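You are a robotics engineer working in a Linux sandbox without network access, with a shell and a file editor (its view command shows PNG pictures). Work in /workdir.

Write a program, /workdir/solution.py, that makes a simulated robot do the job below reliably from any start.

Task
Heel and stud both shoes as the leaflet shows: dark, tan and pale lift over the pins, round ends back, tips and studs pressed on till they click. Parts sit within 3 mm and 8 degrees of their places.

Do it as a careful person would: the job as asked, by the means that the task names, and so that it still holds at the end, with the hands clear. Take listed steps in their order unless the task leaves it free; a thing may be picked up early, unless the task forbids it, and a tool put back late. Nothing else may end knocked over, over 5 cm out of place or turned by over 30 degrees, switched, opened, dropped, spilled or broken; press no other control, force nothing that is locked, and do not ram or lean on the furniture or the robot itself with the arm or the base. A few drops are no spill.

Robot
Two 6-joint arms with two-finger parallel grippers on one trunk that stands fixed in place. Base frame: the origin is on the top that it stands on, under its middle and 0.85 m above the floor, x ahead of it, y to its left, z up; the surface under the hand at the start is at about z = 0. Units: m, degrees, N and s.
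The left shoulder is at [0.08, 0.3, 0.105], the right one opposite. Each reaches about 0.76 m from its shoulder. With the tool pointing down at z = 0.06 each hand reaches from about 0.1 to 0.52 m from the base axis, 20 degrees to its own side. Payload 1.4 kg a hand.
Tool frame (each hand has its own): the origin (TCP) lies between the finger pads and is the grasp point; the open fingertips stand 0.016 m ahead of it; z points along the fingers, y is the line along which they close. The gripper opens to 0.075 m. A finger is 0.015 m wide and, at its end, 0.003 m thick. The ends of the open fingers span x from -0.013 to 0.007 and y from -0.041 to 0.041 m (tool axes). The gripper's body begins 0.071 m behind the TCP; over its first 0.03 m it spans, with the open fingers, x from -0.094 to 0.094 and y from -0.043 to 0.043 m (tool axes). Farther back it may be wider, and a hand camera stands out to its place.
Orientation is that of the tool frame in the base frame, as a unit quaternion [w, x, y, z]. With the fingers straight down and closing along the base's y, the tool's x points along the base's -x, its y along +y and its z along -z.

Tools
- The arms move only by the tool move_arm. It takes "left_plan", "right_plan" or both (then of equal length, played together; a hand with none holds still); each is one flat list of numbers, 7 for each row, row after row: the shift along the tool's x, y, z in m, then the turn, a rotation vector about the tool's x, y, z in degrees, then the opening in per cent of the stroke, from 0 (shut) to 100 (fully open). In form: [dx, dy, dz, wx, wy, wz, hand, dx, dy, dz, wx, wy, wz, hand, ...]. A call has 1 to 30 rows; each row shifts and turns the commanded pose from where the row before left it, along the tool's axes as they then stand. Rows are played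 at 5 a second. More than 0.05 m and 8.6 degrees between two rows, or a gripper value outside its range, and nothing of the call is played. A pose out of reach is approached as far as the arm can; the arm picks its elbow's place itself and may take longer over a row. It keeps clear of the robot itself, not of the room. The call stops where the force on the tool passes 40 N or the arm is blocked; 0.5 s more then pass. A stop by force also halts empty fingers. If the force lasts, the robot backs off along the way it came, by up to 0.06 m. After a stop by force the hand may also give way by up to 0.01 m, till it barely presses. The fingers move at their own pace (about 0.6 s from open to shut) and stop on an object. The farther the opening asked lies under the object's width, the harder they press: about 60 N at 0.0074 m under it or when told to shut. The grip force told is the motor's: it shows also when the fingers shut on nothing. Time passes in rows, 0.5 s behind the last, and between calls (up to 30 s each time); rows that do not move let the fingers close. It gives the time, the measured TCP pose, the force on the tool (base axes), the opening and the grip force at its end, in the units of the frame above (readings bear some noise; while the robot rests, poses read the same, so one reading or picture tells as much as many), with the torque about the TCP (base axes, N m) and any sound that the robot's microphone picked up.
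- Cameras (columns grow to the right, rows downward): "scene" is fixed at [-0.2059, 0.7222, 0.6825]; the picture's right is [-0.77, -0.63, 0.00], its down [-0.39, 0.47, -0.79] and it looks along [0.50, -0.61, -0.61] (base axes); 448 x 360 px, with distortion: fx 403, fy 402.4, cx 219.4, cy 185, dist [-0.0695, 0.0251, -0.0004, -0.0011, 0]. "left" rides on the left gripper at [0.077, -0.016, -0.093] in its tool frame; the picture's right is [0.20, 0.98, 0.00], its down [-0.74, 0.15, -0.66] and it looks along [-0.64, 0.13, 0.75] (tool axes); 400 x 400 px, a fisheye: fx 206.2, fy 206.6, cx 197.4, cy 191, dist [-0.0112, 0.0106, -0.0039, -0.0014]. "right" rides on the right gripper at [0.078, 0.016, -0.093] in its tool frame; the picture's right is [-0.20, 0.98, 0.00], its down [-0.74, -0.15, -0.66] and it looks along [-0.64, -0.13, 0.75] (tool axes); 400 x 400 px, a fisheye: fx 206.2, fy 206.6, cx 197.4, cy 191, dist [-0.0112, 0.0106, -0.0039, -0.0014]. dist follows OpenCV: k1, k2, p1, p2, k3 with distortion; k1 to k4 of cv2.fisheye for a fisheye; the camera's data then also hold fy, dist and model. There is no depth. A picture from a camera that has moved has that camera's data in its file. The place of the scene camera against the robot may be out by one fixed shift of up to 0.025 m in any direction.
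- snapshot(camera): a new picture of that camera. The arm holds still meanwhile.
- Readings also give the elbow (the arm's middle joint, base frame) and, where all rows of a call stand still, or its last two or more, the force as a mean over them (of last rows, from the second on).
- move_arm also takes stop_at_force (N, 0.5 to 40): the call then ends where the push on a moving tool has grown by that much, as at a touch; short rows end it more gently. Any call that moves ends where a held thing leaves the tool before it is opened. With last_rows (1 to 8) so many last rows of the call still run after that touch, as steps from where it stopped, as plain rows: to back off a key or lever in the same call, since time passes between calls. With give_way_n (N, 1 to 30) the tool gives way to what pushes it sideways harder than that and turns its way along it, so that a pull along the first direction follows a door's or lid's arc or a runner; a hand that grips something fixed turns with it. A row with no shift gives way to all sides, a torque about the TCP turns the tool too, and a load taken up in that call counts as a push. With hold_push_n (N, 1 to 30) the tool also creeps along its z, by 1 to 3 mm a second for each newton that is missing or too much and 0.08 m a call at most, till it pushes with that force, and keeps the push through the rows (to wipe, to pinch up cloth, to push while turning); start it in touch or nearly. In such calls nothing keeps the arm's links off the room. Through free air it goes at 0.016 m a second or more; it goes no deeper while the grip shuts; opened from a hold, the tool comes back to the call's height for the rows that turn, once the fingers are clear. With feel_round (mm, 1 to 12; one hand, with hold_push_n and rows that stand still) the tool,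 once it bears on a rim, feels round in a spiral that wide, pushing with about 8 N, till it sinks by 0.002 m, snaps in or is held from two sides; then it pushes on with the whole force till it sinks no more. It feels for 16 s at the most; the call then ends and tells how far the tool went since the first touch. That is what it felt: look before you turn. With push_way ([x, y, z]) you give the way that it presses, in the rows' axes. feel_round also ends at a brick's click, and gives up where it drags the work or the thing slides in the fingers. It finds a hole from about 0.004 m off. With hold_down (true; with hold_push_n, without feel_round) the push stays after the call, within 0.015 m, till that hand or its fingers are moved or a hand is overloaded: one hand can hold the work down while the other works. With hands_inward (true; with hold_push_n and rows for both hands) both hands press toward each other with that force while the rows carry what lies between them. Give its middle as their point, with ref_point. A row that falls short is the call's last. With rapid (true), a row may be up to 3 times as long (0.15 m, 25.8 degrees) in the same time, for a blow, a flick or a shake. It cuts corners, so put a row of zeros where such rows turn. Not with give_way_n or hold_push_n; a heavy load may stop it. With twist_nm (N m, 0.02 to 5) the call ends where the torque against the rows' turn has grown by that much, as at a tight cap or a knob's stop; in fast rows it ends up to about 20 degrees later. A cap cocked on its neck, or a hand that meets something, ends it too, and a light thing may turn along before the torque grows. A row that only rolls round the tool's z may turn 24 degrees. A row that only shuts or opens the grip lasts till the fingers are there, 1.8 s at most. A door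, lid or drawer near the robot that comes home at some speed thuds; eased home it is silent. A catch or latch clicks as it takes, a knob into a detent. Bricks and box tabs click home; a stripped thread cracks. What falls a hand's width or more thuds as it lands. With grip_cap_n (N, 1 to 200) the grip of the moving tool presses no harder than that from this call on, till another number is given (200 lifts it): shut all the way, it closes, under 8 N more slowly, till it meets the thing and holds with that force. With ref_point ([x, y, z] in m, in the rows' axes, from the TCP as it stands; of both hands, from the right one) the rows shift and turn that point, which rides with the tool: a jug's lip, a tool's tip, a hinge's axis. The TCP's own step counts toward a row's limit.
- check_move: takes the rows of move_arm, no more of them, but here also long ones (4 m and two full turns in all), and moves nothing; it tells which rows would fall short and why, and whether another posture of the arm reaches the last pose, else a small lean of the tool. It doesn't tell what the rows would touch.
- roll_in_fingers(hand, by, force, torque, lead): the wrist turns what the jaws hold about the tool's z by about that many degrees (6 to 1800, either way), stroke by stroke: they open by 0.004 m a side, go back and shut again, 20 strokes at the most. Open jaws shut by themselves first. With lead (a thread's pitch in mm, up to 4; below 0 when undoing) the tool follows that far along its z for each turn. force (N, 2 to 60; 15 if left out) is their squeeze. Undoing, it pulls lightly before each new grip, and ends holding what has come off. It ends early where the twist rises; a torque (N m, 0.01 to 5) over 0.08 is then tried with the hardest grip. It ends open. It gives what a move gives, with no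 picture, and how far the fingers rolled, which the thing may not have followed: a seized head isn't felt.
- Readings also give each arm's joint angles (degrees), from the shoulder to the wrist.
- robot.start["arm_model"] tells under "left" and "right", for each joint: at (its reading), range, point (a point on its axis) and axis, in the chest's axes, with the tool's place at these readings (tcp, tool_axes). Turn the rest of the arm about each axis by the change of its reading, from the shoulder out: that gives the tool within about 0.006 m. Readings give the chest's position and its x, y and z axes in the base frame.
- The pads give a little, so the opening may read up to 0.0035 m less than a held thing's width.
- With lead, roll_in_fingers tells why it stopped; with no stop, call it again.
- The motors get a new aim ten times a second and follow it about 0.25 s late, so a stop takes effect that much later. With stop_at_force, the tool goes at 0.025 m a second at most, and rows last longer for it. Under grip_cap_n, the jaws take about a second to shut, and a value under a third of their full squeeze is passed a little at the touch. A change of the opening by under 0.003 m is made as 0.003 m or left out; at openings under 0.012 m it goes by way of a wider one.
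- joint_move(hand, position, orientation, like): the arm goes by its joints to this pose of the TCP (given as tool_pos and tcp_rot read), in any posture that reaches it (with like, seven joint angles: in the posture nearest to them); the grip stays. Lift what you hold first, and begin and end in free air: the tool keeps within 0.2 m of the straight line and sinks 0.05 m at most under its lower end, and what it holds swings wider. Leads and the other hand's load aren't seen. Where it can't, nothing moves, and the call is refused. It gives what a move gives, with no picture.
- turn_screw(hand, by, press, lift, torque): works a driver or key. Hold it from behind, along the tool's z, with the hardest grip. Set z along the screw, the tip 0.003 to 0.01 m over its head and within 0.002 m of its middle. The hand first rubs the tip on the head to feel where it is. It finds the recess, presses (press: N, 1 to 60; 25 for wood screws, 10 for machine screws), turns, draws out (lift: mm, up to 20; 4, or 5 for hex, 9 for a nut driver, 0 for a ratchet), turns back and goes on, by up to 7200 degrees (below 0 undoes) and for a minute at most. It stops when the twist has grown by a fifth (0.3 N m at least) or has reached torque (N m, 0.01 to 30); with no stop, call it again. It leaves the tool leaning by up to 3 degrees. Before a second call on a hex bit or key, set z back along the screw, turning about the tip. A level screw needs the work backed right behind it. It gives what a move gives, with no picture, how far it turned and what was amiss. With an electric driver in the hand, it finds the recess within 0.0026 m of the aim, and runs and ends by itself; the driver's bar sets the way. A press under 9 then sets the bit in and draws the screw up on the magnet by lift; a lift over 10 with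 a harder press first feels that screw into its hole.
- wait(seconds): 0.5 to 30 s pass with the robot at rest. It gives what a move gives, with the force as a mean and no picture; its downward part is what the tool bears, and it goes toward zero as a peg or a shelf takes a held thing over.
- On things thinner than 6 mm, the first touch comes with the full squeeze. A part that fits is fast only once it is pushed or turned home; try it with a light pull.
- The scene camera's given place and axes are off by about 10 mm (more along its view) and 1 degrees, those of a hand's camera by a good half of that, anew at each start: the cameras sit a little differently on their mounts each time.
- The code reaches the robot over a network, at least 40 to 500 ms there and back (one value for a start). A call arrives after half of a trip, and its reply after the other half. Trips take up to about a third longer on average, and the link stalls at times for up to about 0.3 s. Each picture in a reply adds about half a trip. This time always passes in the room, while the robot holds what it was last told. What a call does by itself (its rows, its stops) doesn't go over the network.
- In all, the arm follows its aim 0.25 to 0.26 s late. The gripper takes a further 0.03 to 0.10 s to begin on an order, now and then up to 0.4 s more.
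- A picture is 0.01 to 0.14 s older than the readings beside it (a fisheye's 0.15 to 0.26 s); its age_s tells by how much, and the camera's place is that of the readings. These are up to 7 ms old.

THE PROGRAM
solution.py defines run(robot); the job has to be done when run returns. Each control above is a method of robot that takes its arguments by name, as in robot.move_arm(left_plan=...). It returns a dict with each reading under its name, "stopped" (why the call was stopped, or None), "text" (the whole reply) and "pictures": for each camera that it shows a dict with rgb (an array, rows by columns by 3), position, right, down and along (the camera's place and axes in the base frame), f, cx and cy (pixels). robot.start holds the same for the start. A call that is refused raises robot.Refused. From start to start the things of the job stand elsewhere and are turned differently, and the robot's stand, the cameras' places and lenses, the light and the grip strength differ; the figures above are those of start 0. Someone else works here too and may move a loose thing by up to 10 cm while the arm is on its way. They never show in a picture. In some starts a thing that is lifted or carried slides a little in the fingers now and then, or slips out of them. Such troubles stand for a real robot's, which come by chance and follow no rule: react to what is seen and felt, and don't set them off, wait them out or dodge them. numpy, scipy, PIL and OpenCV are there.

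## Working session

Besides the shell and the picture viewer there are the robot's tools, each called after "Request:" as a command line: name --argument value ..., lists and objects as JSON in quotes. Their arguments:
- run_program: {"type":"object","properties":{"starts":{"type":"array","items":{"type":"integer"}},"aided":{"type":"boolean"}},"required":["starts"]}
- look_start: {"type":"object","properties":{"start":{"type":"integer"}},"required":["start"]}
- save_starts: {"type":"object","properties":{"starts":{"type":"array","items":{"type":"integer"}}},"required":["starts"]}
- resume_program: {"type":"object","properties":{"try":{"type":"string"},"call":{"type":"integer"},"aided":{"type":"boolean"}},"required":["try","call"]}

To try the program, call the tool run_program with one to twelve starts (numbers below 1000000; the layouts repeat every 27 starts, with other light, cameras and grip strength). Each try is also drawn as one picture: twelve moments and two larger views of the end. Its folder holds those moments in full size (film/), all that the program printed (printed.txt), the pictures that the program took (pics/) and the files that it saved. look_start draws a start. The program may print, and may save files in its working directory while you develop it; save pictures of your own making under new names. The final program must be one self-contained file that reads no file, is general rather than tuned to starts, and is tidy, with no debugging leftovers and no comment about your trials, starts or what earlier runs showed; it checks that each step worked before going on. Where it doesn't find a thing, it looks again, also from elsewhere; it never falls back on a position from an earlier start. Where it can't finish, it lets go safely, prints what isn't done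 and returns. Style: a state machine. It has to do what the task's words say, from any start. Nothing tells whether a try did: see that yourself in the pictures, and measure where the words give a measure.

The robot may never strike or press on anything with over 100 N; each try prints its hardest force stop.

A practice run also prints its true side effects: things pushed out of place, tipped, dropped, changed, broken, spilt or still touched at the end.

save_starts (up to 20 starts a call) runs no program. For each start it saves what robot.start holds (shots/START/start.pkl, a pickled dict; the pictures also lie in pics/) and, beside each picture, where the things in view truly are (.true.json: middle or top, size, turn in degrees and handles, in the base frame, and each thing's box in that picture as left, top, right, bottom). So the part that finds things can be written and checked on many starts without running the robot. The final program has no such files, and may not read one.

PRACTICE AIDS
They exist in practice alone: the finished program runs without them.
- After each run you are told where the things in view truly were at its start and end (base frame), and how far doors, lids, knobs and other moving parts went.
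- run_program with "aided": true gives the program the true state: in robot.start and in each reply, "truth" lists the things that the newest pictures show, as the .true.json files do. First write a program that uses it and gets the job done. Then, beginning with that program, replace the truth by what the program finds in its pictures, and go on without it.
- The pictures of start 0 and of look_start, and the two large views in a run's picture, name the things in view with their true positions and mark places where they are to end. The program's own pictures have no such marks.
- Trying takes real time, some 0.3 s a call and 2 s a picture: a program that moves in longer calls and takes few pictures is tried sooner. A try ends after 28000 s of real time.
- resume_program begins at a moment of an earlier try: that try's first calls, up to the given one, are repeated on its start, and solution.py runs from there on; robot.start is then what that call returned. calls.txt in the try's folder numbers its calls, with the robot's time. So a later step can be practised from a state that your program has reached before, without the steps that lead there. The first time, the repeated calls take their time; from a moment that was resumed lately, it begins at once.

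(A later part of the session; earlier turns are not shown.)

```bash
cd /workdir && cat src/g_find.py src/e_align.py src/f_belief.py
```

```text
# ---------------------------------------------------------------------------- finding things in a picture

def in_camera(view, T, spread):
    """A pose in the room and its spread there, as a pose and a covariance in the camera's frame."""
    turn = np.kron(np.eye(2), view.pose[:3, :3])
    return inv(view.pose) @ T, turn.T @ np.diag(np.square(spread)) @ turn


def placings(view, shape, poses, shifts, width):
    """The poses, each shifted to where the shape's edges show best, the best first."""
    scored = []
    for T in poses:
        points, _, normals = marks(view, shape, inv(view.pose) @ T, view.free)
        if len(points) >= 8:
            few = slice(None, None, len(points) // 50 + 1)
            px = view.project(points[few] + (shifts @ view.pose[:3, :3])[:, None])
            score = edge_score(view, shape, px, normals[few], width)
            scored.append((score.max(), shifted(T, shifts[score.argmax()])))
    return [T for _, T in sorted(scored, key=lambda pair: -pair[0])]


def square(half, pace):
    ticks = np.arange(-half, half + 1, pace)
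    return level_grid(ticks, ticks, 0).reshape(-1, 3)


def heel_kinds(view, T):
    """The kinds of lift or tip that the top face of a part at T looks like."""
    face = np.vstack([f * TIP.rim for f in (0.85, 0.7)] + [np.outer(np.arange(-15, 16, 3), Y)]) + 5 * UP
    colours, seen = view.at(apply(T, face))
    if seen.mean() < 0.5:
        return []
    red, green, blue = typical = np.median(colours[seen], 0)
    if np.percentile(length(colours[seen] - typical), 85) > 0.12 * length(typical) + 0.13 * view.light:
        return []
    if red > 2.15 * blue:
        return [TAN]
    if green > 0.62 * view.light:
        return [PALE] * int(red > 1.25 * blue)
    return [DARK] * int(red > 1.14 * green) + [TIP] * int(0.85 * green < red < 1.3 * green)


def bores_show(view, shape, T):
    for bore in shape.bores:
        middle = bore.mean(0)
        inside, seen = view.at(apply(T, np.vstack([middle, middle + 1.7 * CIRCLE])))
        around = view.at(apply(T, middle + 8 * CIRCLE))[0]
        if seen.all() and inside.sum(1).min() > 0.87 * np.percentile(around.sum(1), 15):
            return False
    return True


class TopView:
    """The table around a camera as seen from above, at the height of the parts, one cell to the mm."""

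    def __init__(self, view):
        self.view = view
        eye, ticks = view.pose[:3, 3], np.arange(-270, 271)
        self.points = level_grid(eye[0] + ticks, eye[1] + ticks, 14)
        self.colour, self.seen = view.at(self.points)
        self.seen &= unit(eye - self.points)[..., 2] > 0.45

    def heels(self):
        """Shapes and poses of the lifts and tips, from their pairs of holes or as dark patches."""
        view, grey = self.view, self.colour.mean(2)
        hollow = 1 - grey / np.maximum(morph(grey, cv2.MORPH_CLOSE, 13), 1)
        holes = peaks(hollow * (depth_in(self.seen) > 7), 0.17, 8)
        guesses = [((holes[a] + holes[b]) / 2, bearing(holes[a] - holes[b]) + np.array([0, 180]))
                   for a, b in sorted(cKDTree(holes).query_pairs(26.5)) if length(holes[a] - holes[b]) > 19.5]
        dark = depth_in(morph(self.seen & (self.colour[..., 2] < 0.5 * view.light), cv2.MORPH_CLOSE, 9))
        guesses += [(cell, np.arange(0, 360, 15)) for cell in peaks(dark, 16, 30) if dark[tuple(cell)] < 40]
        found = []
        for cell, yaws in guesses:
            centre = self.points[0, 0] + [*cell, -5]
            if all(length(centre - T[:3, 3]) > 25 for _, T in found):
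                fits = [fit for shape in heel_kinds(view, pose(0.8 * np.eye(3), centre + UP))
                        for fit in self.heel_fits(shape, centre, yaws)]
                if fits:
                    fit = max(fits, key=lambda fit: fit.count * (2 - 1 / fit.share))
                    found.append((fit.shape, view.pose @ fit.Z))
        return found

    def heel_fits(self, shape, centre, yaws):
        view, tried = self.view, []
        for T in placings(view, shape, [pose(rot(UP * yaw), centre) for yaw in yaws], square(6, 2), 1.5):
            if all(angle(T[:3, 0], other) > 50 for other in tried):
                tried.append(T[:3, 0])
                fit = Sighting(view, shape, *in_camera(view, T, [4, 4, 6, 5, 5, 7]))
                T = view.pose @ fit.Z
                if (fit.share > 0.75 and fit.count > 28 and -6 < T[2, 3] < 26 and shape in heel_kinds(view, T)
                        and bores_show(view, shape, T)):
                    yield fit

    def studs(self):
        """Outlines of the black patches that have a stud's size and stand out from the ground."""
        light = self.view.light
        neutral = self.colour[..., 1] - self.colour[..., 0] < 0.06 * light
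        black = np.clip((0.55 - tint(self.colour) / light) / 0.15, 0, 1) * neutral * self.seen
        black = morph(black.astype(np.float32), cv2.MORPH_CLOSE, 7)
        found = []
        for cell in peaks(cv2.GaussianBlur(black, (0, 0), 3.5) - cv2.GaussianBlur(black, (0, 0), 10), 0.27, 12):
            point = self.points[tuple(cell)]
            colours, seen = self.view.at(point + 18 * CIRCLE)
            if seen.sum() >= 9 and (seen & (tint(colours) > 0.7 * light)).sum() >= 5:
                outline = Outline(self.view, self.view.pose, point)
                if outline.round and all(length(outline.centre - other.centre) > 10 for other in found):
                    found.append(outline)
        return found


class Outline:
    """A stud's silhouette in one picture, and how well it suits each way that the stem may point.

    The picture is laid, in mm, on a plane that faces the camera and goes through the guessed centre.
    """
    RISE = np.linspace(-1, 1, 900)
    AXES = compass(137.508 * np.arange(900)) * np.sqrt(1 - RISE ** 2)[:, None] + np.outer(RISE, UP)
    SPOKES = compass(np.arange(0, 360, 10))[:, :2]
    FACE = level_grid(np.arange(-9, 10), np.arange(-9, 10), 0).reshape(-1, 3)[:, :2]

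    def __init__(self, view, camera, centre, reach=3, free=None):
        self.view, self.camera = view, camera
        self.free = view.free if free is None else free
        self.face(centre)
        shifts = square(reach, 1)[:, :2]
        rings = [np.nan_to_num(np.clip(self.shade(shifts[:, None] + r * self.SPOKES), 0.35, 0.7), nan=0.5).mean(1)
                 for r in (3, 6, 13)]
        self.face(centre + shifts[(2 * rings[2] - rings[1] - rings[0] - 0.002 * length(shifts)).argmax()] @ self.plane)
        rim = self.rim()
        self.agreed = 0
        if len(rim) >= 10:
            self.fit(rim)
        self.round = self.agreed >= 19 and self.agreed > 0.68 * len(rim)

    def face(self, centre):
        self.centre, self.eye = centre, self.camera[:3, 3]
        self.toward = unit(self.eye - centre)
        across = unit(np.cross(self.camera[:3, 1], self.toward))
        self.plane = np.array([across, np.cross(self.toward, across)])

    def shade(self, places):
        """Tint at places of the plane as a share of the light; not a number where the view is blocked."""
        px = self.view.project(apply(inv(self.camera), self.centre + places @ self.plane))
        return np.where(self.view.within(px, self.free), tint(self.view.sample(px)) / self.view.light, np.nan)

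    def rim(self):
        radii = np.arange(0.5, 15, 0.25)
        shade = self.shade(self.SPOKES[:, None] * radii[:, None])
        step = np.nan_to_num((shade[:, 11:] - shade[:, 5:-6]) * (shade[:, :-11] < 0.55))
        radii = radii[8:-3]
        peak = (step >= np.roll(step, 1, 1)) & (step >= np.roll(step, -1, 1))
        i, k = np.arange(len(step)), np.clip((np.minimum(step, 0.35) * (radii + 4) * peak).argmax(1), 1, len(radii) - 2)
        a, b, c = step[i, k - 1], step[i, k], step[i, k + 1]
        found = (b > 0.08) & (a > 0) & (c > 0) & peak[i, k]
        return (self.SPOKES * (radii[k] + 0.125 * (a - c) / np.minimum(a - 2 * b + c, -1e-6))[:, None])[found]

    def fit(self, rim):
        lean = self.AXES @ self.plane.T
        along = np.abs(lean @ self.SPOKES.T)
        support = 8.4 * np.sqrt(np.maximum(1 - along ** 2, 0)) + 3.9 * along + 0.35

        def beyond(points):
            return (points - state[:, None, :2]) @ self.SPOKES.T - support[:, None]

        state = np.zeros((len(self.AXES), 3))
        for scale in (2.0, 1.0, 0.5, 0.4):
            excess = beyond(rim)
            J = np.dstack([self.SPOKES[excess.argmax(2)], np.ones(excess.shape[:2])])
            error = excess.max(2) - state[:, 2:]
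            weighted = (J / (1 + (error[..., None] / scale) ** 2)).transpose(0, 2, 1)
            prior = np.diag([0.01, 0.01, 2])
            state += np.linalg.solve(weighted @ J + prior, weighted @ error[..., None] - prior @ state[..., None])[..., 0]
        error = beyond(rim).max(2) - state[:, 2:]
        self.agreed, self.swell = (np.abs(error) < 0.5).sum(1).max(), state[:, 2]
        self.centres = self.centre + state[:, :2] @ self.plane
        shade = self.shade(self.FACE)
        inside = (beyond(self.FACE).max(2) < -1.3) & np.isfinite(shade)
        bright = np.nan_to_num(np.clip((shade - np.nanpercentile(shade, 35) - 0.17) / 0.15, 0, 1))
        places = self.FACE - state[:, None, :2]
        height = np.clip((places @ lean[..., None])[..., 0] / (length(lean)[:, None] ** 2 + 1e-6), 4.5, 11.5)
        stem = np.clip(3.3 - length(places - height[..., None] * lean[:, None]), 0, 1) * (self.AXES @ self.toward > 0)[:, None]
        self.cost = (np.log1p(np.minimum((error / 0.35) ** 2, 8)).sum(1) + (self.swell / 0.4) ** 2
                     + (inside * (0.6 * bright * (1 - stem) + 0.2 * stem * (1 - bright))).sum(1))

    @classmethod
    def weights(cls, cost):
        """Weights of the axes around the best one."""
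        near = cls.AXES @ cls.AXES[cost.argmin()] > np.cos(28 * RAD)
        weights = np.exp((cost.min() - cost) / 2) * near
        return weights / weights.sum()

    def information(self, weights):
        """The centre that this picture gives for weighted axes, with the inverse of its covariance."""
        centre = weights @ self.centres
        distance = length(self.eye - centre)
        along, noise = np.outer(self.toward, self.toward), 0.25 + (36 - self.agreed) / 50
        centre = centre + self.toward * distance * (weights @ self.swell) / 9.5
        return centre, (np.eye(3) - along) / noise ** 2 + along / (distance ** 2 / 2000) ** 2


def stud_pose(centre, stem):
    """The pose of a stud whose stem points this way."""
    swing = np.cross(-UP, stem)
    return pose(rot(unit(swing + 1e-9 * X) * angle(-UP, stem)), centre)

# ---------------------------------------------------------------------------- fitting a shape to a picture

def marks(view, shape, Z, free):
    """Edge points of a shape at pose Z (camera frame), with their pixels and outward picture normals."""
    points, tangents, outward = shape.edges(inv(Z)[:3, 3])
    points = apply(Z, points)
    px = view.project(points)
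    along = unit(view.project(points + 0.1 * tangents @ Z[:3, :3].T) - px)
    normals = along[:, ::-1] * [1, -1]
    normals *= np.sign(((view.project(points + 0.1 * unit(outward) @ Z[:3, :3].T) - px) * normals).sum(1))[:, None]
    seen = view.within(px, free)
    return points[seen], px[seen], normals[seen]


def pixel_motion(view, points, origin):
    """How the pixels of points move with each of the six motions of their body (n, 2, 6)."""
    px = view.project(points)
    shift = np.stack([(view.project(points + 0.05 * axis) - px) / 0.05 for axis in np.eye(3)], -1)
    return np.concatenate([shift, np.cross((points - origin)[:, None], shift) * RAD], -1)


def edge_score(view, shape, px, normals, width):
    """Mean strength of the edges at these pixels, for any number of leading axes."""
    inner, outer = (view.sample(px + side * width * normals, how=cv2.INTER_LINEAR) for side in (-1, 1))
    return np.clip(shape.contrast(inner, outer, inner, outer) / view.light, 0, 0.25).mean(-1)


class Sighting:
    """A shape fitted to a picture, from a guess Z of its pose in the camera's frame with a covariance.

    Z is then the fitted pose, `information` and `pull` are what the picture alone says about it,
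    and `share` is the part of the expected marks that were found.
    """
    EDGE_NOISE = 0.45
    NUISANCE = np.array([0.3, 0.15, 0.15])

    def __init__(self, view, shape, Z, covariance, free=None):
        self.view, self.shape, self.Z = view, shape, Z
        self.free = view.free if free is None else free
        self.share = self.count = self.holes = self.surprise = 0
        points, px, normals = marks(view, shape, Z, self.free)
        d, reach = self.shift(points, px, normals, covariance) if len(points) >= 6 else (np.zeros(6), 4)
        prior = np.zeros((9, 9))
        prior[:6, :6], prior[6:, 6:] = np.linalg.inv(covariance), np.diag(self.NUISANCE ** -2.0)
        state = np.r_[d, 0, 0, 0]
        for reach in [*np.geomspace(reach, 2, 2 + int(reach / 2)), 2]:
            self.Z = moved(Z, state[:6])
            J, offsets, noise, expected = self.match(np.round(2 * reach) / 2)
            if len(J) < 5:
                return
            step = np.r_[np.zeros(6), state[6:]]
            tolerance = 1.5 * (noise + 0.3 * (reach - 2)) + shape.HOLE_REACH * (J[:, 6] == 0)
            for _ in range(4):
                weights = 1 / noise ** 2 / (1 + ((offsets - J @ step) / tolerance) ** 2)
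                H, g = J.T @ (J * weights[:, None]), J.T @ (weights * offsets)
                step = np.linalg.solve(H + prior, g - prior[:, :6] @ state[:6])
            state = np.r_[state[:6] + step[:6], step[6:]]
        blend = H[:6, 6:] @ np.linalg.inv(H[6:, 6:] + prior[6:, 6:])
        self.information = H[:6, :6] - blend @ H[6:, :6]
        self.pull = g[:6] - blend @ g[6:] - self.information @ step[:6]
        self.Z = moved(Z, state[:6])
        self.covariance = np.linalg.inv(self.information + prior[:6, :6])
        self.surprise = np.sqrt(state[:6] @ prior[:6, :6] @ state[:6])
        close = np.abs(offsets - J @ step) < 1.7 * noise
        self.count, self.share = close.sum(), close.sum() / expected
        self.holes = close[len(J) - 2 * self.holes:].reshape(-1, 2).all(1).sum()

    def shift(self, points, px, normals, covariance):
        """First motion, from the picture shift that suits the edges best, and the reach left to search."""
        motion = pixel_motion(self.view, points, self.Z[:3, 3])
        common = motion.mean(0)
        spread = common @ covariance @ common.T + np.eye(2)
        span = min(3 * np.sqrt(np.linalg.eigvalsh(spread)[-1]), 60)
        pace = max(1.0, span / 12)
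        ticks = np.arange(-int(span / pace), int(span / pace) + 1) * pace
        shifts = np.stack(np.meshgrid(ticks, ticks), -1).reshape(-1, 2)
        few = slice(None, None, len(px) // 60 + 1)
        score = edge_score(self.view, self.shape, px[few] + shifts[:, None], normals[few], max(1.5, pace))
        score *= 1 - 0.02 * ((shifts @ np.linalg.inv(spread)) * shifts).sum(1)
        gain = covariance @ common.T @ np.linalg.inv(spread)
        across = np.einsum('ni,nij->nj', normals, motion)
        left = ((across @ (covariance - gain @ common @ covariance)) * across).sum(1)
        return gain @ shifts[score.argmax()], np.clip(2 * np.sqrt(left.mean()) + pace, 3, 10)

    def match(self, reach):
        """Rows of the linear fit for the marks found within reach, and how many were expected."""
        view, Z = self.view, self.Z
        points, px, normals = marks(view, self.shape, Z, self.free)
        offsets, strength = view.edges(px, normals, reach, self.shape.contrast)
        spots = [(rim, view.spot(view.project(rim), reach + self.shape.HOLE_REACH, self.free))
                 for rim in apply(Z, np.reshape(self.shape.holes(inv(Z)[:3, 3]), (-1, len(CIRCLE), 3)))]
        spots = [(rim, offset) for rim, offset in spots if offset is not None]
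        found, expected, self.holes = strength > 0, len(points) + 2 * len(spots), len(spots)
        if spots and reach > 2:  # a lift's lower edge is easily taken for the upper one beside it
            found &= apply(inv(Z), points)[:, 2] > 0
        crowding = np.clip(2.5 / np.median(length(np.diff(px, axis=0))), 1, 4) if len(px) > 1 else 1
        noise = self.EDGE_NOISE * np.sqrt(crowding * (1 + (0.08 / strength[found]) ** 2))
        points, normals, offsets, swell = points[found], normals[found], offsets[found], np.ones(found.sum())
        for rim, offset in spots:
            blur = 0.2 + self.shape.HOLE_NOISE * view.focal[0] / length(rim[0])
            points, normals = np.vstack([points, rim.mean(0), rim.mean(0)]), np.vstack([normals, np.eye(2)])
            offsets, noise, swell = np.r_[offsets, offset], np.r_[noise, blur, blur], np.r_[swell, 0, 0]
        J = np.einsum('ni,nij->nj', normals, pixel_motion(view, points, Z[:3, 3]))
        return np.c_[J, swell, normals], offsets, noise, expected


# ---------------------------------------------------------------------------- calibration

class Belief:
    """Kalman filter for one arm: how it differs from its readings, and where the jack and one part are."""
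    OFFSET, SAG, SLACK, PLAY, DRIFT, STAND, MOUNT, JACK, PART = (slice(6 * i, 6 * i + 6) for i in range(9))
    MEAN = np.r_[np.zeros(6), 0, 0.04, 0.18, 0.15, 0.09, 0, 0, 0, 0, 0.16, 0.3, 0,
                 -0.165, -0.025, 0, -0.02, -0.07, -0.055, np.zeros(10), -0.8, np.zeros(19)]
    WANDER = np.array([0.07, 0.07, 0.07, 0.15, 0.15, 0.12])
    SPREAD = np.r_[0.6, 0.7, 0.7, 3, 1, 3, 0.001, 0.08, 0.1, 0.2, 0.2, 0.001, 0.001, 0.02, 0.02, 0.15, 0.15, 0.001,
                   0.05, 0.03, 0.03, 0.04, 0.05, 0.05, WANDER, 12, 6, 6, 0.3, 0.6, 0.01, 4, 4, 6, 0.5, 0.5, 0.5,
                   np.ones(12)]

    def __init__(self, chain):
        self.chain = chain
        self.x, self.P = self.MEAN.copy(), np.diag(self.SPREAD ** 2)
        self.anchors = {self.JACK.start: pose(), self.PART.start: pose()}

    def factors(self, q, way):
        """What each joint's offset, sag, slack, play and drift are multiplied by in this posture."""
        weight = self.chain.weight(q)
        return np.array([np.ones(6), weight, np.tanh(weight / 0.15), way, np.ones(6)])

    def bias(self, q, way):
        return (self.factors(q, way) * self.x[:30].reshape(5, 6)).sum(0)

    def stand(self):
        return moved(pose(), self.x[self.STAND])

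    def mount(self):
        return self.chain.camera @ moved(pose(), self.x[self.MOUNT])

    def tool(self, q, way):
        return self.stand() @ self.chain.fk(q + self.bias(q, way))

    def joints(self, T, way=np.zeros(6)):
        """The readings at which the tool truly is at T, or None."""
        true = self.chain.ik(inv(self.stand()) @ T)
        return None if true is None else true - self.bias(true - self.x[self.OFFSET], way)

    def thing(self, slot):
        return moved(self.anchors[slot.start], self.x[slot])

    def place(self, slot, T, spread):
        """Start afresh with the jack or a part at T."""
        self.anchors[slot.start], self.x[slot] = T, 0
        self.P[slot], self.P[:, slot] = 0, 0
        self.loosen(slot, spread)

    def loosen(self, slot, spread):
        self.P[slot, slot] += np.diag(np.square(spread))

    def wander(self, travel):
        """Let the part of the joints' error that the model lacks fade with their travel."""
        keep = np.exp(-(length(travel) / 40 + np.abs(travel) / 10))
        self.x[self.DRIFT] *= keep
        self.P[self.DRIFT] *= keep[:, None]
        self.P[:, self.DRIFT] *= keep
        self.loosen(self.DRIFT, self.WANDER * np.sqrt(1 - keep ** 2))

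    def predict(self, slot, q, way):
        """Pose in the camera's frame of the thing in a slot (None: of the tool), and its Jacobian."""
        stand, mount = self.stand(), self.mount()
        tool, points, axes = self.chain.links(q + self.bias(q, way))
        tool, points, axes = stand @ tool, apply(stand, points), axes @ stand[:3, :3].T
        camera = tool @ mount
        thing = tool if slot is None else self.thing(slot)

        def swing(axes, points):
            return np.vstack([np.cross(axes, thing[:3, 3] - points).T * RAD, axes.T])

        def free_motion(T):
            return np.hstack([np.vstack([T[:3, :3], np.zeros((3, 3))]), swing(T[:3, :3].T, T[:3, 3])])

        H = np.zeros((6, len(self.x)))
        H[:, self.MOUNT] = -free_motion(camera)
        if slot is not None:
            H[:, :30] = -np.tile(swing(axes, points), 5) * self.factors(q, way).ravel()
            H[:, self.STAND] = -free_motion(stand)
            H[:, slot] = np.eye(6)
        return inv(camera) @ thing, np.kron(np.eye(2), camera[:3, :3].T) @ H

    def expect(self, slot, q, way):
        Z, H = self.predict(slot, q, way)
        return Z, H @ self.P @ H.T + np.diag([0.1, 0.1, 0.1, 0.05, 0.05, 0.05]) ** 2

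    def learn(self, slot, q, way, seen, information, pull=0):
        """Take in that the thing in a slot was seen at a pose in the camera's frame."""
        start = self.x.copy()
        for _ in range(3):
            Z, H = self.predict(slot, q, way)
            gain = self.P @ H.T @ np.linalg.inv(np.eye(6) + information @ H @ self.P @ H.T)
            gap = difference(Z, seen) + H @ (start - self.x)
            self.x = start + gain @ (pull - information @ gap)
        self.P = self.P - gain @ information @ H @ self.P
        self.P = (self.P + self.P.T) / 2
        if slot is not None:
            self.anchors[slot.start], self.x[slot] = self.thing(slot), 0

    def rest(self, heights, spreads, oddness):
        """Take in that the part lies at the likeliest of these heights."""
        k = self.PART.start + 2
        gaps, variances = heights - self.thing(self.PART)[2, 3], self.P[k, k] + np.square(spreads)
        best = np.argmin(gaps ** 2 / variances + np.log(variances) + oddness)
        gain = self.P[k] / variances[best]
        self.x, self.P = self.x + gain * gaps[best], self.P - np.outer(gain, self.P[k])
```

```bash
cd /workdir && cat src/a_geometry.py src/b_chain.py src/c_view.py src/d_shapes.py
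```

```text
"""Heel and stud two shoes with a two-armed robot.

The left hand stacks the lifts and tips on the pins, the right hand sets the studs.  Each arm
calibrates itself on the shoes and keeps doing so with every picture.  The job is the state
machine in the class Job.  Lengths are in mm, angles in degrees, forces in N.
"""
import cv2
import numpy as np
from scipy.spatial import cKDTree
from scipy.spatial.transform import Rotation

# ---------------------------------------------------------------------------- geometry

X, Y, UP = np.eye(3)
RAD = np.pi / 180


def length(v):
    return np.linalg.norm(v, axis=-1)


def unit(v):
    return np.asarray(v, float) / (length(v)[..., None] + 1e-12)


def rot(vector):
    return cv2.Rodrigues(np.asarray(vector, float) * RAD)[0]


def rotvec(R):
    return Rotation.from_matrix(R).as_rotvec() / RAD


def pose(R=np.eye(3), p=(0, 0, 0)):
    T = np.eye(4)
    T[:3, :3], T[:3, 3] = R, p
    return T


def inv(T):
    return pose(T[:3, :3].T, -T[:3, :3].T @ T[:3, 3])


def apply(T, points):
    return np.asarray(points, float) @ T[:3, :3].T + T[:3, 3]


def moved(T, d):
    """T shifted by d[:3] and turned about its own origin by d[3:], both in the outer axes."""
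    return pose(rot(d[3:]) @ T[:3, :3], T[:3, 3] + d[:3])


def difference(A, B):
    """The d for which moved(B, d) is A."""
    return np.r_[A[:3, 3] - B[:3, 3], rotvec(A[:3, :3] @ B[:3, :3].T)]


def shifted(T, d):
    return pose(T[:3, :3], T[:3, 3] + d)


def compass(heading):
    a = np.asarray(heading, float) * RAD
    return np.stack([np.cos(a), np.sin(a), 0 * a], -1)


def bearing(v):
    return np.arctan2(v[1], v[0]) / RAD


def angle(a, b):
    return np.arccos(np.clip(unit(a) @ unit(b), -1, 1)) / RAD


def wrapped(degrees):
    return (degrees + 180) % 360 - 180


def nearest_rotation(M):
    u, _, v = np.linalg.svd(M)
    return u @ v


def tool_pose(p, heading, lean, at=(0, 0, 0)):
    """Fingers down and leaning forward toward the heading, camera behind; tool point `at` is on p."""
    R = rot(UP * heading) @ rot(Y * (180 - lean))
    return pose(R, np.asarray(p, float) - R @ np.asarray(at, float))


def box_distance(points, low, high):
    excess = np.maximum(np.asarray(low, float) - points, points - np.asarray(high, float))
    return length(np.maximum(excess, 0)) + np.minimum(excess.max(-1), 0)


def column_distance(points, centre, radius, top):
    excess = np.stack([length(points[..., :2] - np.asarray(centre)[:2]) - radius, points[..., 2] - top], -1)
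    return length(np.maximum(excess, 0)) + np.minimum(excess.max(-1), 0)


# ---------------------------------------------------------------------------- the robot's build

class Chain:
    """Kinematics of one arm."""
    UPPER, FORE, BEND, WRIST, SHOULDER = 264.0, 252.2, 13.76, 74.4, 20.0
    HAND = np.array([44.0, 0, 165.6])
    LOW = np.array([-148, -88, 2, -88, 2, -118.0])
    HIGH = np.array([173, 118, 175, 88, 178, 118.0])
    MASSES = np.array([1.05, 0.45, 0.4, 0.8])
    CARRIES = np.array([[0, 0, 0, 0], [1, 1, 1, 1], [0, 1, 1, 1], [0, 0, 1, 1], [0, 0, 0, 1], [0, 0, 0, 1]])

    def __init__(self, side):
        s = self.sign = 1.0 if side == 'left' else -1.0
        self.base = np.array([60, 300 * s, 105.0])
        axes = [[0.2026 * s, -0.7384, -0.6432], [0.9792, 0.1527 * s, 0.1332 * s], [0, -0.6569, 0.754]]
        self.camera = pose(nearest_rotation(axes), [77.42, -15.82 * s, -93.8])

    def links(self, q):
        """The tool's pose, and a point on each joint's axis with that axis."""
        s = self.sign
        plane = rot(-s * q[0] * UP)
        shoulder = self.base + self.SHOULDER * plane[:, 0]
        elbow = shoulder + self.UPPER * plane @ rot(q[1] * Y)[:, 2]
        wrist = elbow + self.FORE * plane @ rot((q[1] + q[2] - self.BEND) * Y)[:, 2]
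        pitched = plane @ rot((q[1] + q[2] + q[3]) * Y)
        knuckle = wrist + self.WRIST * pitched[:, 2]
        R = pitched @ rot(-s * (q[4] - 90) * X) @ rot(-s * q[5] * UP)
        points = np.array([self.base, shoulder, elbow, wrist, knuckle, knuckle])
        axes = np.array([-s * UP, plane[:, 1], plane[:, 1], plane[:, 1], -s * pitched[:, 0], -s * R[:, 2]])
        return pose(R, knuckle + R @ self.HAND), points, axes

    def fk(self, q):
        return self.links(q)[0]

    def ik(self, T, stretch=False):
        """Joint angles for a tool pose.  Where the arm is too short: None, or those of the stretched arm."""
        s, R = self.sign, T[:3, :3]
        w = T[:3, 3] - R @ self.HAND - self.base
        local = rot(-bearing(w) * UP) @ R
        pitch = np.arctan2(local[0, 2], local[2, 2]) % (2 * np.pi)
        side = -np.arcsin(np.clip(local[1, 2], -1, 1))
        roll = np.arctan2(local[1, 0], local[1, 1])
        r = np.hypot(w[0], w[1]) - self.SHOULDER - self.WRIST * np.sin(pitch)
        z = w[2] - self.WRIST * np.cos(pitch)
        cosine = (r * r + z * z - self.UPPER ** 2 - self.FORE ** 2) / (2 * self.UPPER * self.FORE)
        if abs(cosine) > 1 and not stretch:
            return None
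        cosine = np.clip(cosine, -1, 1)
        bend = np.arccos(cosine)
        lift = np.arctan2(r, z) - np.arctan2(self.FORE * np.sin(bend), self.UPPER + self.FORE * cosine)
        lift, bend, pitch, side, roll = np.array([lift, bend, pitch, side, roll]) / RAD
        bend += self.BEND
        return np.array([-s * bearing(w), lift, bend, pitch - lift - bend, 90 - s * side, -s * roll])

    def margin(self, q):
        return -np.inf if q is None else np.minimum(q - self.LOW, self.HIGH - q).min()

    def torques(self, q, at, force):
        """Joint torques (N m) of a force on the tool point `at`."""
        T, points, axes = self.links(q)
        return np.cross(axes, apply(T, at) - points) @ force / 1000

    def weight(self, q):
        """Joint torques (N m) of the arm's own weight."""
        T, points, axes = self.links(q)
        centres = np.vstack([points[2:5], apply(T, [-44, 0, -110])])
        rise = np.cross(axes[:, None], centres[None] - points[:, None])[..., 2]
        return -0.00981 * (rise * self.CARRIES) @ self.MASSES


class Hand:
    """The gripper's form in the tool frame."""
    STROKE, TIP = 75.0, 15.7
    CORNERS = np.array([[7, 0, TIP], [-3.3, 0, TIP]])
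    EDGE = np.array([[-38.3, 0, -29.3], [-29.6, 0, -17.3], [-21.5, 0, -5.3], [-12.3, 0, 6.7], [-3.3, 0, 15.7],
                     [7, 1.1, 15.7], [7, 3.3, 6.7], [7, 4.9, -3.3], [7, 6.7, -13.3], [7, 10.7, -23.3],
                     [7, 14.8, -33.3], [7, 19, -43.3]])
    ROOT = np.array([[7, 27, -60], [7, 0, -60], [-35, 27, -60], [-35, 13, -32], [-15, 6, -8], [-70, 0, -52],
                     [-70, 27, -60]])
    BODY = np.array([[x, y, z] for x in (8, -46, -98) for y in (-43, 0, 43) for z in (-62, -100)], float)

    @classmethod
    def fingers(cls, opening):
        finger = np.vstack([cls.EDGE, cls.ROOT]) + Y * opening / 2
        return np.array([finger, finger * [1, -1, 1]])

    @classmethod
    def balls(cls, opening, sign):
        """Centres and radii of balls that outline the hand with its camera and the room it wants."""
        centres = np.vstack([*cls.fingers(opening), cls.BODY, [[45, -8 * sign, -105], [85, -18 * sign, -103]]])
        return centres, np.clip(4.5 - 0.12 * centres[:, 2], 2.5, 10) + np.r_[np.zeros(len(centres) - 2), 10, 16]

    @classmethod
    def pinch(cls, lean, depth):
        """The tool point that takes a part's middle when the lower finger corner is `depth` under it."""
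        x = np.interp(lean, [-30, 0, 20, 35, 45], [-2, 1, 1.5, 4.4, 5])
        corner = ((cls.CORNERS[:, 0] - x) * np.sin(lean * RAD)).max()
        return np.array([x, 0, cls.TIP - (depth - corner) / np.cos(lean * RAD)])


# ---------------------------------------------------------------------------- pictures

def redness(colour):
    return (colour[..., 0] - colour[..., 1]) / (colour[..., 0] + colour[..., 1] + 10)


def tint(colour):
    """Brightness plus colourfulness: low only for what is black."""
    return colour.mean(-1) + np.ptp(colour, axis=-1)


def disc(diameter):
    return cv2.getStructuringElement(cv2.MORPH_ELLIPSE, (diameter, diameter))


def morph(image, how, diameter):
    if image.dtype == bool:
        return cv2.morphologyEx(image.view(np.uint8), how, disc(diameter)) > 0
    return cv2.morphologyEx(image, how, disc(diameter))


def depth_in(mask):
    return cv2.distanceTransform(mask.view(np.uint8), cv2.DIST_L2, cv2.DIST_MASK_PRECISE)


def peaks(image, least, apart):
    """Indices of the local maxima of an image, highest first."""
    found = np.argwhere((image >= morph(image, cv2.MORPH_DILATE, 5)) & (image > least))
    kept = np.zeros((0, 2), int)
    for peak in found[np.argsort(-image[tuple(found.T)])]:
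        if (length(kept - peak) > apart).all():
            kept = np.vstack([kept, peak])
    return kept


def level_grid(x, y, z):
    return np.stack(np.meshgrid(x, y, [z], indexing='ij'), -1)[:, :, 0].astype(float)


class View:
    """One picture of a hand camera.  `read` is the camera's pose as told, `pose` as estimated."""
    LAST_ROW = 250

    def __init__(self, picture):
        self.focal = np.array([picture['f'], picture['fy']])
        self.centre = np.array([picture['cx'], picture['cy']])
        self.lens = np.asarray(picture['dist'], float)
        axes = np.array([picture['right'], picture['down'], picture['along']]).T
        self.read = self.pose = pose(nearest_rotation(axes), np.asarray(picture['position']) * 1000)
        self.colour = cv2.GaussianBlur(np.asarray(picture['rgb'], np.float32), (0, 0), 0.6)
        self.grey = self.colour.mean(2)
        rows, columns = np.indices(self.grey.shape)
        self.open = ((np.hypot(columns - self.centre[0], rows - self.centre[1]) < self.focal[0] * 1.03)
                     & (rows > 3) & (rows < self.LAST_ROW) & (columns > 3) & (columns < columns.max() - 3))
        self.light = np.percentile(self.grey[self.open], 75)
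        self.free = self.open.copy()

    def bend(self, a):
        s, k = a * a, self.lens
        return a * (1 + s * (k[0] + s * (k[1] + s * (k[2] + s * k[3]))))

    def project(self, points):
        """Pixels of points given in the camera's frame."""
        r = np.hypot(points[..., 0], points[..., 1]) + 1e-9
        a = np.arctan2(r, points[..., 2])
        bent = self.bend(np.minimum(a, 1.45)) + np.maximum(a - 1.45, 0)
        return points[..., :2] * (bent / r)[..., None] * self.focal + self.centre

    def pixels(self, points):
        return self.project(apply(inv(self.pose), points))

    def rays(self, px):
        """Directions in the camera's frame."""
        m = (px - self.centre) / self.focal
        a = bent = length(m) + 1e-9
        for _ in range(5):
            a = a + bent - self.bend(a)
        return np.concatenate([m * (np.sin(a) / bent)[..., None], np.cos(a)[..., None]], -1)

    def sample(self, px, image=None, how=cv2.INTER_CUBIC):
        image = self.colour if image is None else image
        flat = np.asarray(px, np.float32).reshape(-1, 2)
        if not len(flat):
            return np.zeros(px.shape[:-1] + image.shape[2:], image.dtype)
        grid = np.resize(flat, (len(flat) // 1024 + 1, 1024, 2))
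        values = cv2.remap(image, grid, None, how).reshape(grid.size // 2, -1)
        return values[:len(flat)].reshape(px.shape[:-1] + image.shape[2:])

    def within(self, px, mask):
        return self.sample(px, mask.view(np.uint8), cv2.INTER_NEAREST) > 0

    def at(self, points):
        """Colours at points of the room, and whether the picture shows them."""
        px = self.pixels(points)
        return self.sample(px), self.within(px, self.free)

    def cover(self, points, margin):
        """Mask of what a convex body with these points (camera frame) hides."""
        mask = np.zeros(self.grey.shape, np.uint8)
        hull = cv2.convexHull(self.project(points).round().astype(np.int32))
        cv2.fillConvexPoly(mask, hull, 1)
        cv2.polylines(mask, [hull], True, 1, 2 * margin + 1)
        return mask > 0

    def edges(self, px, normals, reach, contrast):
        """Offset along its normal of the best edge near each pixel, and that edge's strength."""
        t = np.arange(-reach - 3, reach + 3.1, 0.5)
        along = normals[:, ::-1] * [-1, 1]
        spread = np.array([-0.8, 0, 0.8])[:, None] * along[:, None, None]
        profile = self.sample(px[:, None, None] + t[:, None, None] * normals[:, None, None] + spread).mean(2)
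        step = contrast(profile[:, 3:-7], profile[:, 7:-3], profile[:, :-10], profile[:, 10:]) / self.light
        t, middle = t[6:-6], step[:, 1:-1]
        peak = (middle >= step[:, :-2]) & (middle > step[:, 2:]) & (middle > 0.04)
        score = peak * np.sqrt(np.maximum(middle, 0)) * np.exp(-0.5 * (t / (0.8 * reach)) ** 2)
        i, k = np.arange(len(px)), score.argmax(1)
        a, b, c = step[i, k], step[i, k + 1], step[i, k + 2]
        found = score[i, k] > 0
        return t[k] + found * 0.25 * (a - c) / np.minimum(a - 2 * b + c, -1e-6), found * b

    def spot(self, rim, reach, free):
        """Offset of a dark spot from the place of its expected rim, or None."""
        middle = rim.mean(0)
        half = np.abs(rim - middle).max(0) + 2.5
        at = middle
        for grow in (reach, reach / 2, 0, 0):
            size = np.ceil(half + grow).astype(int)
            grid = np.mgrid[-size[0]:size[0] + 1, -size[1]:size[1] + 1].reshape(2, -1).T
            radius = length(grid / (half + grow))
            window = grid[radius <= 1] + at
            seen = self.within(window, free)
            if seen.mean() < (0.6 if grow else 0.97):
                return None
            grey = self.sample(window[seen], self.grey)
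            ground = np.median(grey[radius[radius <= 1][seen] > 0.7])
            dark = np.maximum(1 - grey / ground, 0)
            if dark.max() < 0.17:
                return None
            weight = np.maximum(dark - 0.35 * dark.max(), 0)
            at = weight @ window[seen] / weight.sum()
        if length(at - middle) > reach + 1 or weight[radius[radius <= 1][seen] > 0.8].sum() > 0.12 * weight.sum():
            return None
        return at - middle


# ---------------------------------------------------------------------------- shapes
# A shape gives the edge points (with their tangents and a direction toward their outer side) and the
# rims of the holes that an eye at a given place sees, and says how its edges stand out in a picture.

CIRCLE = compass(np.arange(0, 360, 30))


def along_line(nodes, spacing):
    """Evenly spread points of a polyline, with their tangents."""
    run = np.r_[0, np.cumsum(length(np.diff(nodes, axis=0)))]
    count = int(run[-1] / spacing)
    places = (np.arange(count) + 0.5) * run[-1] / count
    before, points, after = (np.stack([np.interp(places + d, run, c) for c in nodes.T], -1) for d in (-0.5, 0, 0.5))
    return points, unit(after - before)


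def brighter_outside(inner, outer, far_inner, far_outer):
    return (outer - inner).mean(-1)


class Fingers:
    HOLE_NOISE = HOLE_REACH = 0
    contrast = staticmethod(brighter_outside)

    def __init__(self, opening):
        points, tangents = along_line(Hand.EDGE + Y * opening / 2, 2.5)
        self.back = np.tile(points[:, 0] < -3, 2)
        self.points, self.tangents = (np.vstack([a, a * [1, -1, 1]]) for a in (points, tangents))
        self.outward = np.vstack([points - [-5, opening / 2 + 3, -15], (points - [-5, opening / 2 + 3, -15]) * [1, -1, 1]])

    def edges(self, eye):
        seen = ~self.back | ((self.points[:, 1] - eye[1]) * np.sign(self.points[:, 1]) > 8)
        return self.points[seen], self.tangents[seen], self.outward[seen]

    def holes(self, eye):
        return []


class Prism:
    """A part with upright sides.  Its origin is at half height, between its holes if it has any."""
    HOLE_NOISE, HOLE_REACH, BEVEL = 0.25, 5, 0.33

    def __init__(self, name, outline, height, spacing, bores=()):
        self.name, self.height = name, height
        rim, self.tangents = along_line(np.vstack([outline, outline[:1]]), spacing)
        self.normals = np.cross(self.tangents, UP)
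        self.rim = rim - self.BEVEL * self.normals
        self.low, self.high = outline.min(0), outline.max(0)
        self.middle = (self.low + self.high) / 2
        self.radius = length(outline - self.middle).max()
        self.corners = np.vstack([outline + UP * height / 2, outline - UP * height / 2])
        self.bores = [np.array([x, 0, height / 2]) + 2.75 * CIRCLE for x in bores]

    def edges(self, eye):
        facing = ((eye - self.rim) * self.normals).sum(1) > 0
        points, tangents = [], []
        for side in (1, -1):
            seen = facing != (side * eye[2] > self.height / 2)
            points.append(self.rim[seen] + side * UP * (self.height / 2 - self.BEVEL))
            tangents.append(self.tangents[seen])
        if abs(unit(eye)[2]) < 0.85:
            for ends in (np.argmin, np.argmax):
                sideways = (self.corners @ unit(np.cross(UP, eye))) / length(self.corners - eye)
                points.append(self.corners[ends(sideways)] * [1, 1, 0] + np.outer([-0.2, 0.2], UP * self.height))
                tangents.append([UP, UP])
        points = np.vstack(points)
        return points, np.vstack(tangents), points - self.middle

    def holes(self, eye):
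        return self.bores if unit(eye)[2] > 0.3 else []

    def contrast(self, inner, outer, far_inner, far_outer):
        if self in (TAN, PALE):
            step = outer - inner
            return np.abs(step.mean(-1)) + 1.5 * length(step - step.mean(-1, keepdims=True))
        return 0.75 * (tint(outer) - tint(inner)) * np.clip(4 - 5 * tint(far_inner) / (tint(far_outer) + 1), 0, 1)


def heel_shape(name, radius, height, bores=(-11.5, 11.5)):
    """Round at the back, flat toward +x."""
    arc = compass(np.linspace(90, 270, 25)) * radius
    return Prism(name, np.vstack([arc, [[28, -radius, 0], [28, radius, 0]]]) - 0.2 * X, height, 4.0, bores)


HEELS = DARK, TAN, PALE, TIP = (heel_shape('dark lift', 28.85, 10), heel_shape('tan lift', 27, 10),
                                heel_shape('pale lift', 25, 10), heel_shape('tip', 23, 8.5, ()))
STUD = Prism('stud', 9 * compass(np.arange(0, 360, 7.5)), 9, 2.3)
STEM_END = np.array([0, 0, -11.5])


class Jack:
    """The two shoes on their jack, toes toward +x, origin on the table, with what is already fitted."""
    HOLE_NOISE, HOLE_REACH = 0.15, 0
    SPAN, SOLE, SEAT, PINS, PIN_TOP = 99.85, 135.15, 105.0, -87.0, 140.0
    HOLES = np.array([[x, side * y, 135.15] for side in (1, -1) for x, y in ((67, 18), (25, 21))])
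    SEAM = np.array([
        [-117.6, 0, 97.5], [-116, 6.5, 97.5], [-113.1, 12.3, 97.5], [-109.4, 17.4, 97.3], [-104.7, 21.5, 97.3],
        [-99.6, 25, 97.4], [-93.7, 27.1, 97.5], [-87.4, 28.6, 97.5], [-80, 28.9, 97.5], [-72, 29, 97.5],
        [-64, 28.2, 97.5], [-55, 27.4, 97.4], [-48.1, 27.3, 101.2], [-40.1, 27, 106.2], [-24, 29.4, 115.6],
        [-16, 31.4, 120.2], [-4.4, 34.7, 127.4], [8, 37.7, 127.4], [15.9, 39.2, 127.3], [31.9, 41.4, 127.4],
        [48.3, 41.5, 127.4], [56.4, 40.9, 127.4], [73, 38.5, 127.4], [89.9, 33.3, 127.3], [98.7, 29.6, 127.4],
        [108, 23.3, 127.0], [116.3, 15, 127.0], [120.6, 8.5, 127.1], [122.5, 0, 127.3]])

    def __init__(self):
        points, tangents = along_line(self.SEAM, 5.0)
        halves = [(points * [1, side, 1] + Y * shoe * self.SPAN, tangents * [side, 1, side])
                  for shoe in (1, -1) for side in (1, -1)]
        self.points, self.tangents = (np.vstack(a) for a in zip(*halves))
        self.normals = unit(np.cross(UP, self.tangents))
        self.fitted = []

    def places(self):
        """Shape and pose of each part, in the leaflet's order."""
        order = []
        for level, shape in enumerate(HEELS):
            z = self.SEAT + 10 * level + 5
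            order += [(shape, pose(p=[self.PINS, shoe * self.SPAN, z])) for shoe in (1, -1)]
        for shoe in (1, -1):
            order += [(STUD, pose(p=hole + Y * shoe * self.SPAN + 5 * UP)) for hole in self.HOLES]
        return order

    def distance(self, points, fitted=True):
        """Rough distance of points from the jack, negative inside it."""
        x, z = points[..., 0], points[..., 2]
        y = np.abs(np.abs(points[..., 1]) - self.SPAN)
        along, width, height = self.SEAM.T
        beside = np.hypot(x - np.clip(x, -88, 85), y) - np.interp(np.clip(x, -88, 85), along, width) - 1
        excess = np.stack([beside, z - np.interp(x, along, height) - 8, 45 - z], -1)
        distance = length(np.maximum(excess, 0)) + np.minimum(excess.max(-1), 0)
        folded = np.stack([x, y, z], -1)
        solids = [box_distance(points, [-100, -135, -20], [45, 135, 12]), column_distance(folded, [-70, 0], 16, 60),
                  box_distance(folded, [self.PINS - 14, -2.5, 90], [self.PINS + 14, 2.5, self.PIN_TOP])]
        for shape, T in self.fitted if fitted else ():
            solids.append(column_distance(points, T[:3, 3], shape.high[1], T[2, 3] + shape.height / 2))
        return np.minimum(distance, np.min(solids, 0))

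    def hides(self, points, eye, skip):
        """Whether the jack stands between the eye and each point, farther than `skip` from the point."""
        ways = eye - points
        steps = np.linspace(0, 1, 14)[:, None, None] * (length(ways)[:, None] - skip) + skip
        return (self.distance(points + unit(ways) * steps, False) < 0).any(0)

    def edges(self, eye):
        seen = (unit(eye - self.points) * self.normals).sum(1) > 0.22
        seen[seen] = ~self.hides(self.points[seen], eye, 30)
        return self.points[seen], self.tangents[seen], np.tile(UP, (seen.sum(), 1))

    def holes(self, eye):
        centres = [hole + Y * shoe * self.SPAN for shoe in (1, -1) for hole in self.HOLES]
        return [c + 3.1 * CIRCLE for c in centres if unit(eye - c)[2] > 0.1 and length(eye - c) < 330
                and all(length(c - T[:3, 3]) > 10 for _, T in self.fitted)]

    @staticmethod
    def contrast(inner, outer, far_inner, far_outer):
        red = np.clip((redness(far_inner) - 0.24) / 0.08, 0, 1)
        tan = np.clip((0.36 - redness(far_outer)) / 0.08, 0, 1) * (redness(far_outer) > 0.05)
        return (outer[..., 1] - inner[..., 1]) * red * tan
```

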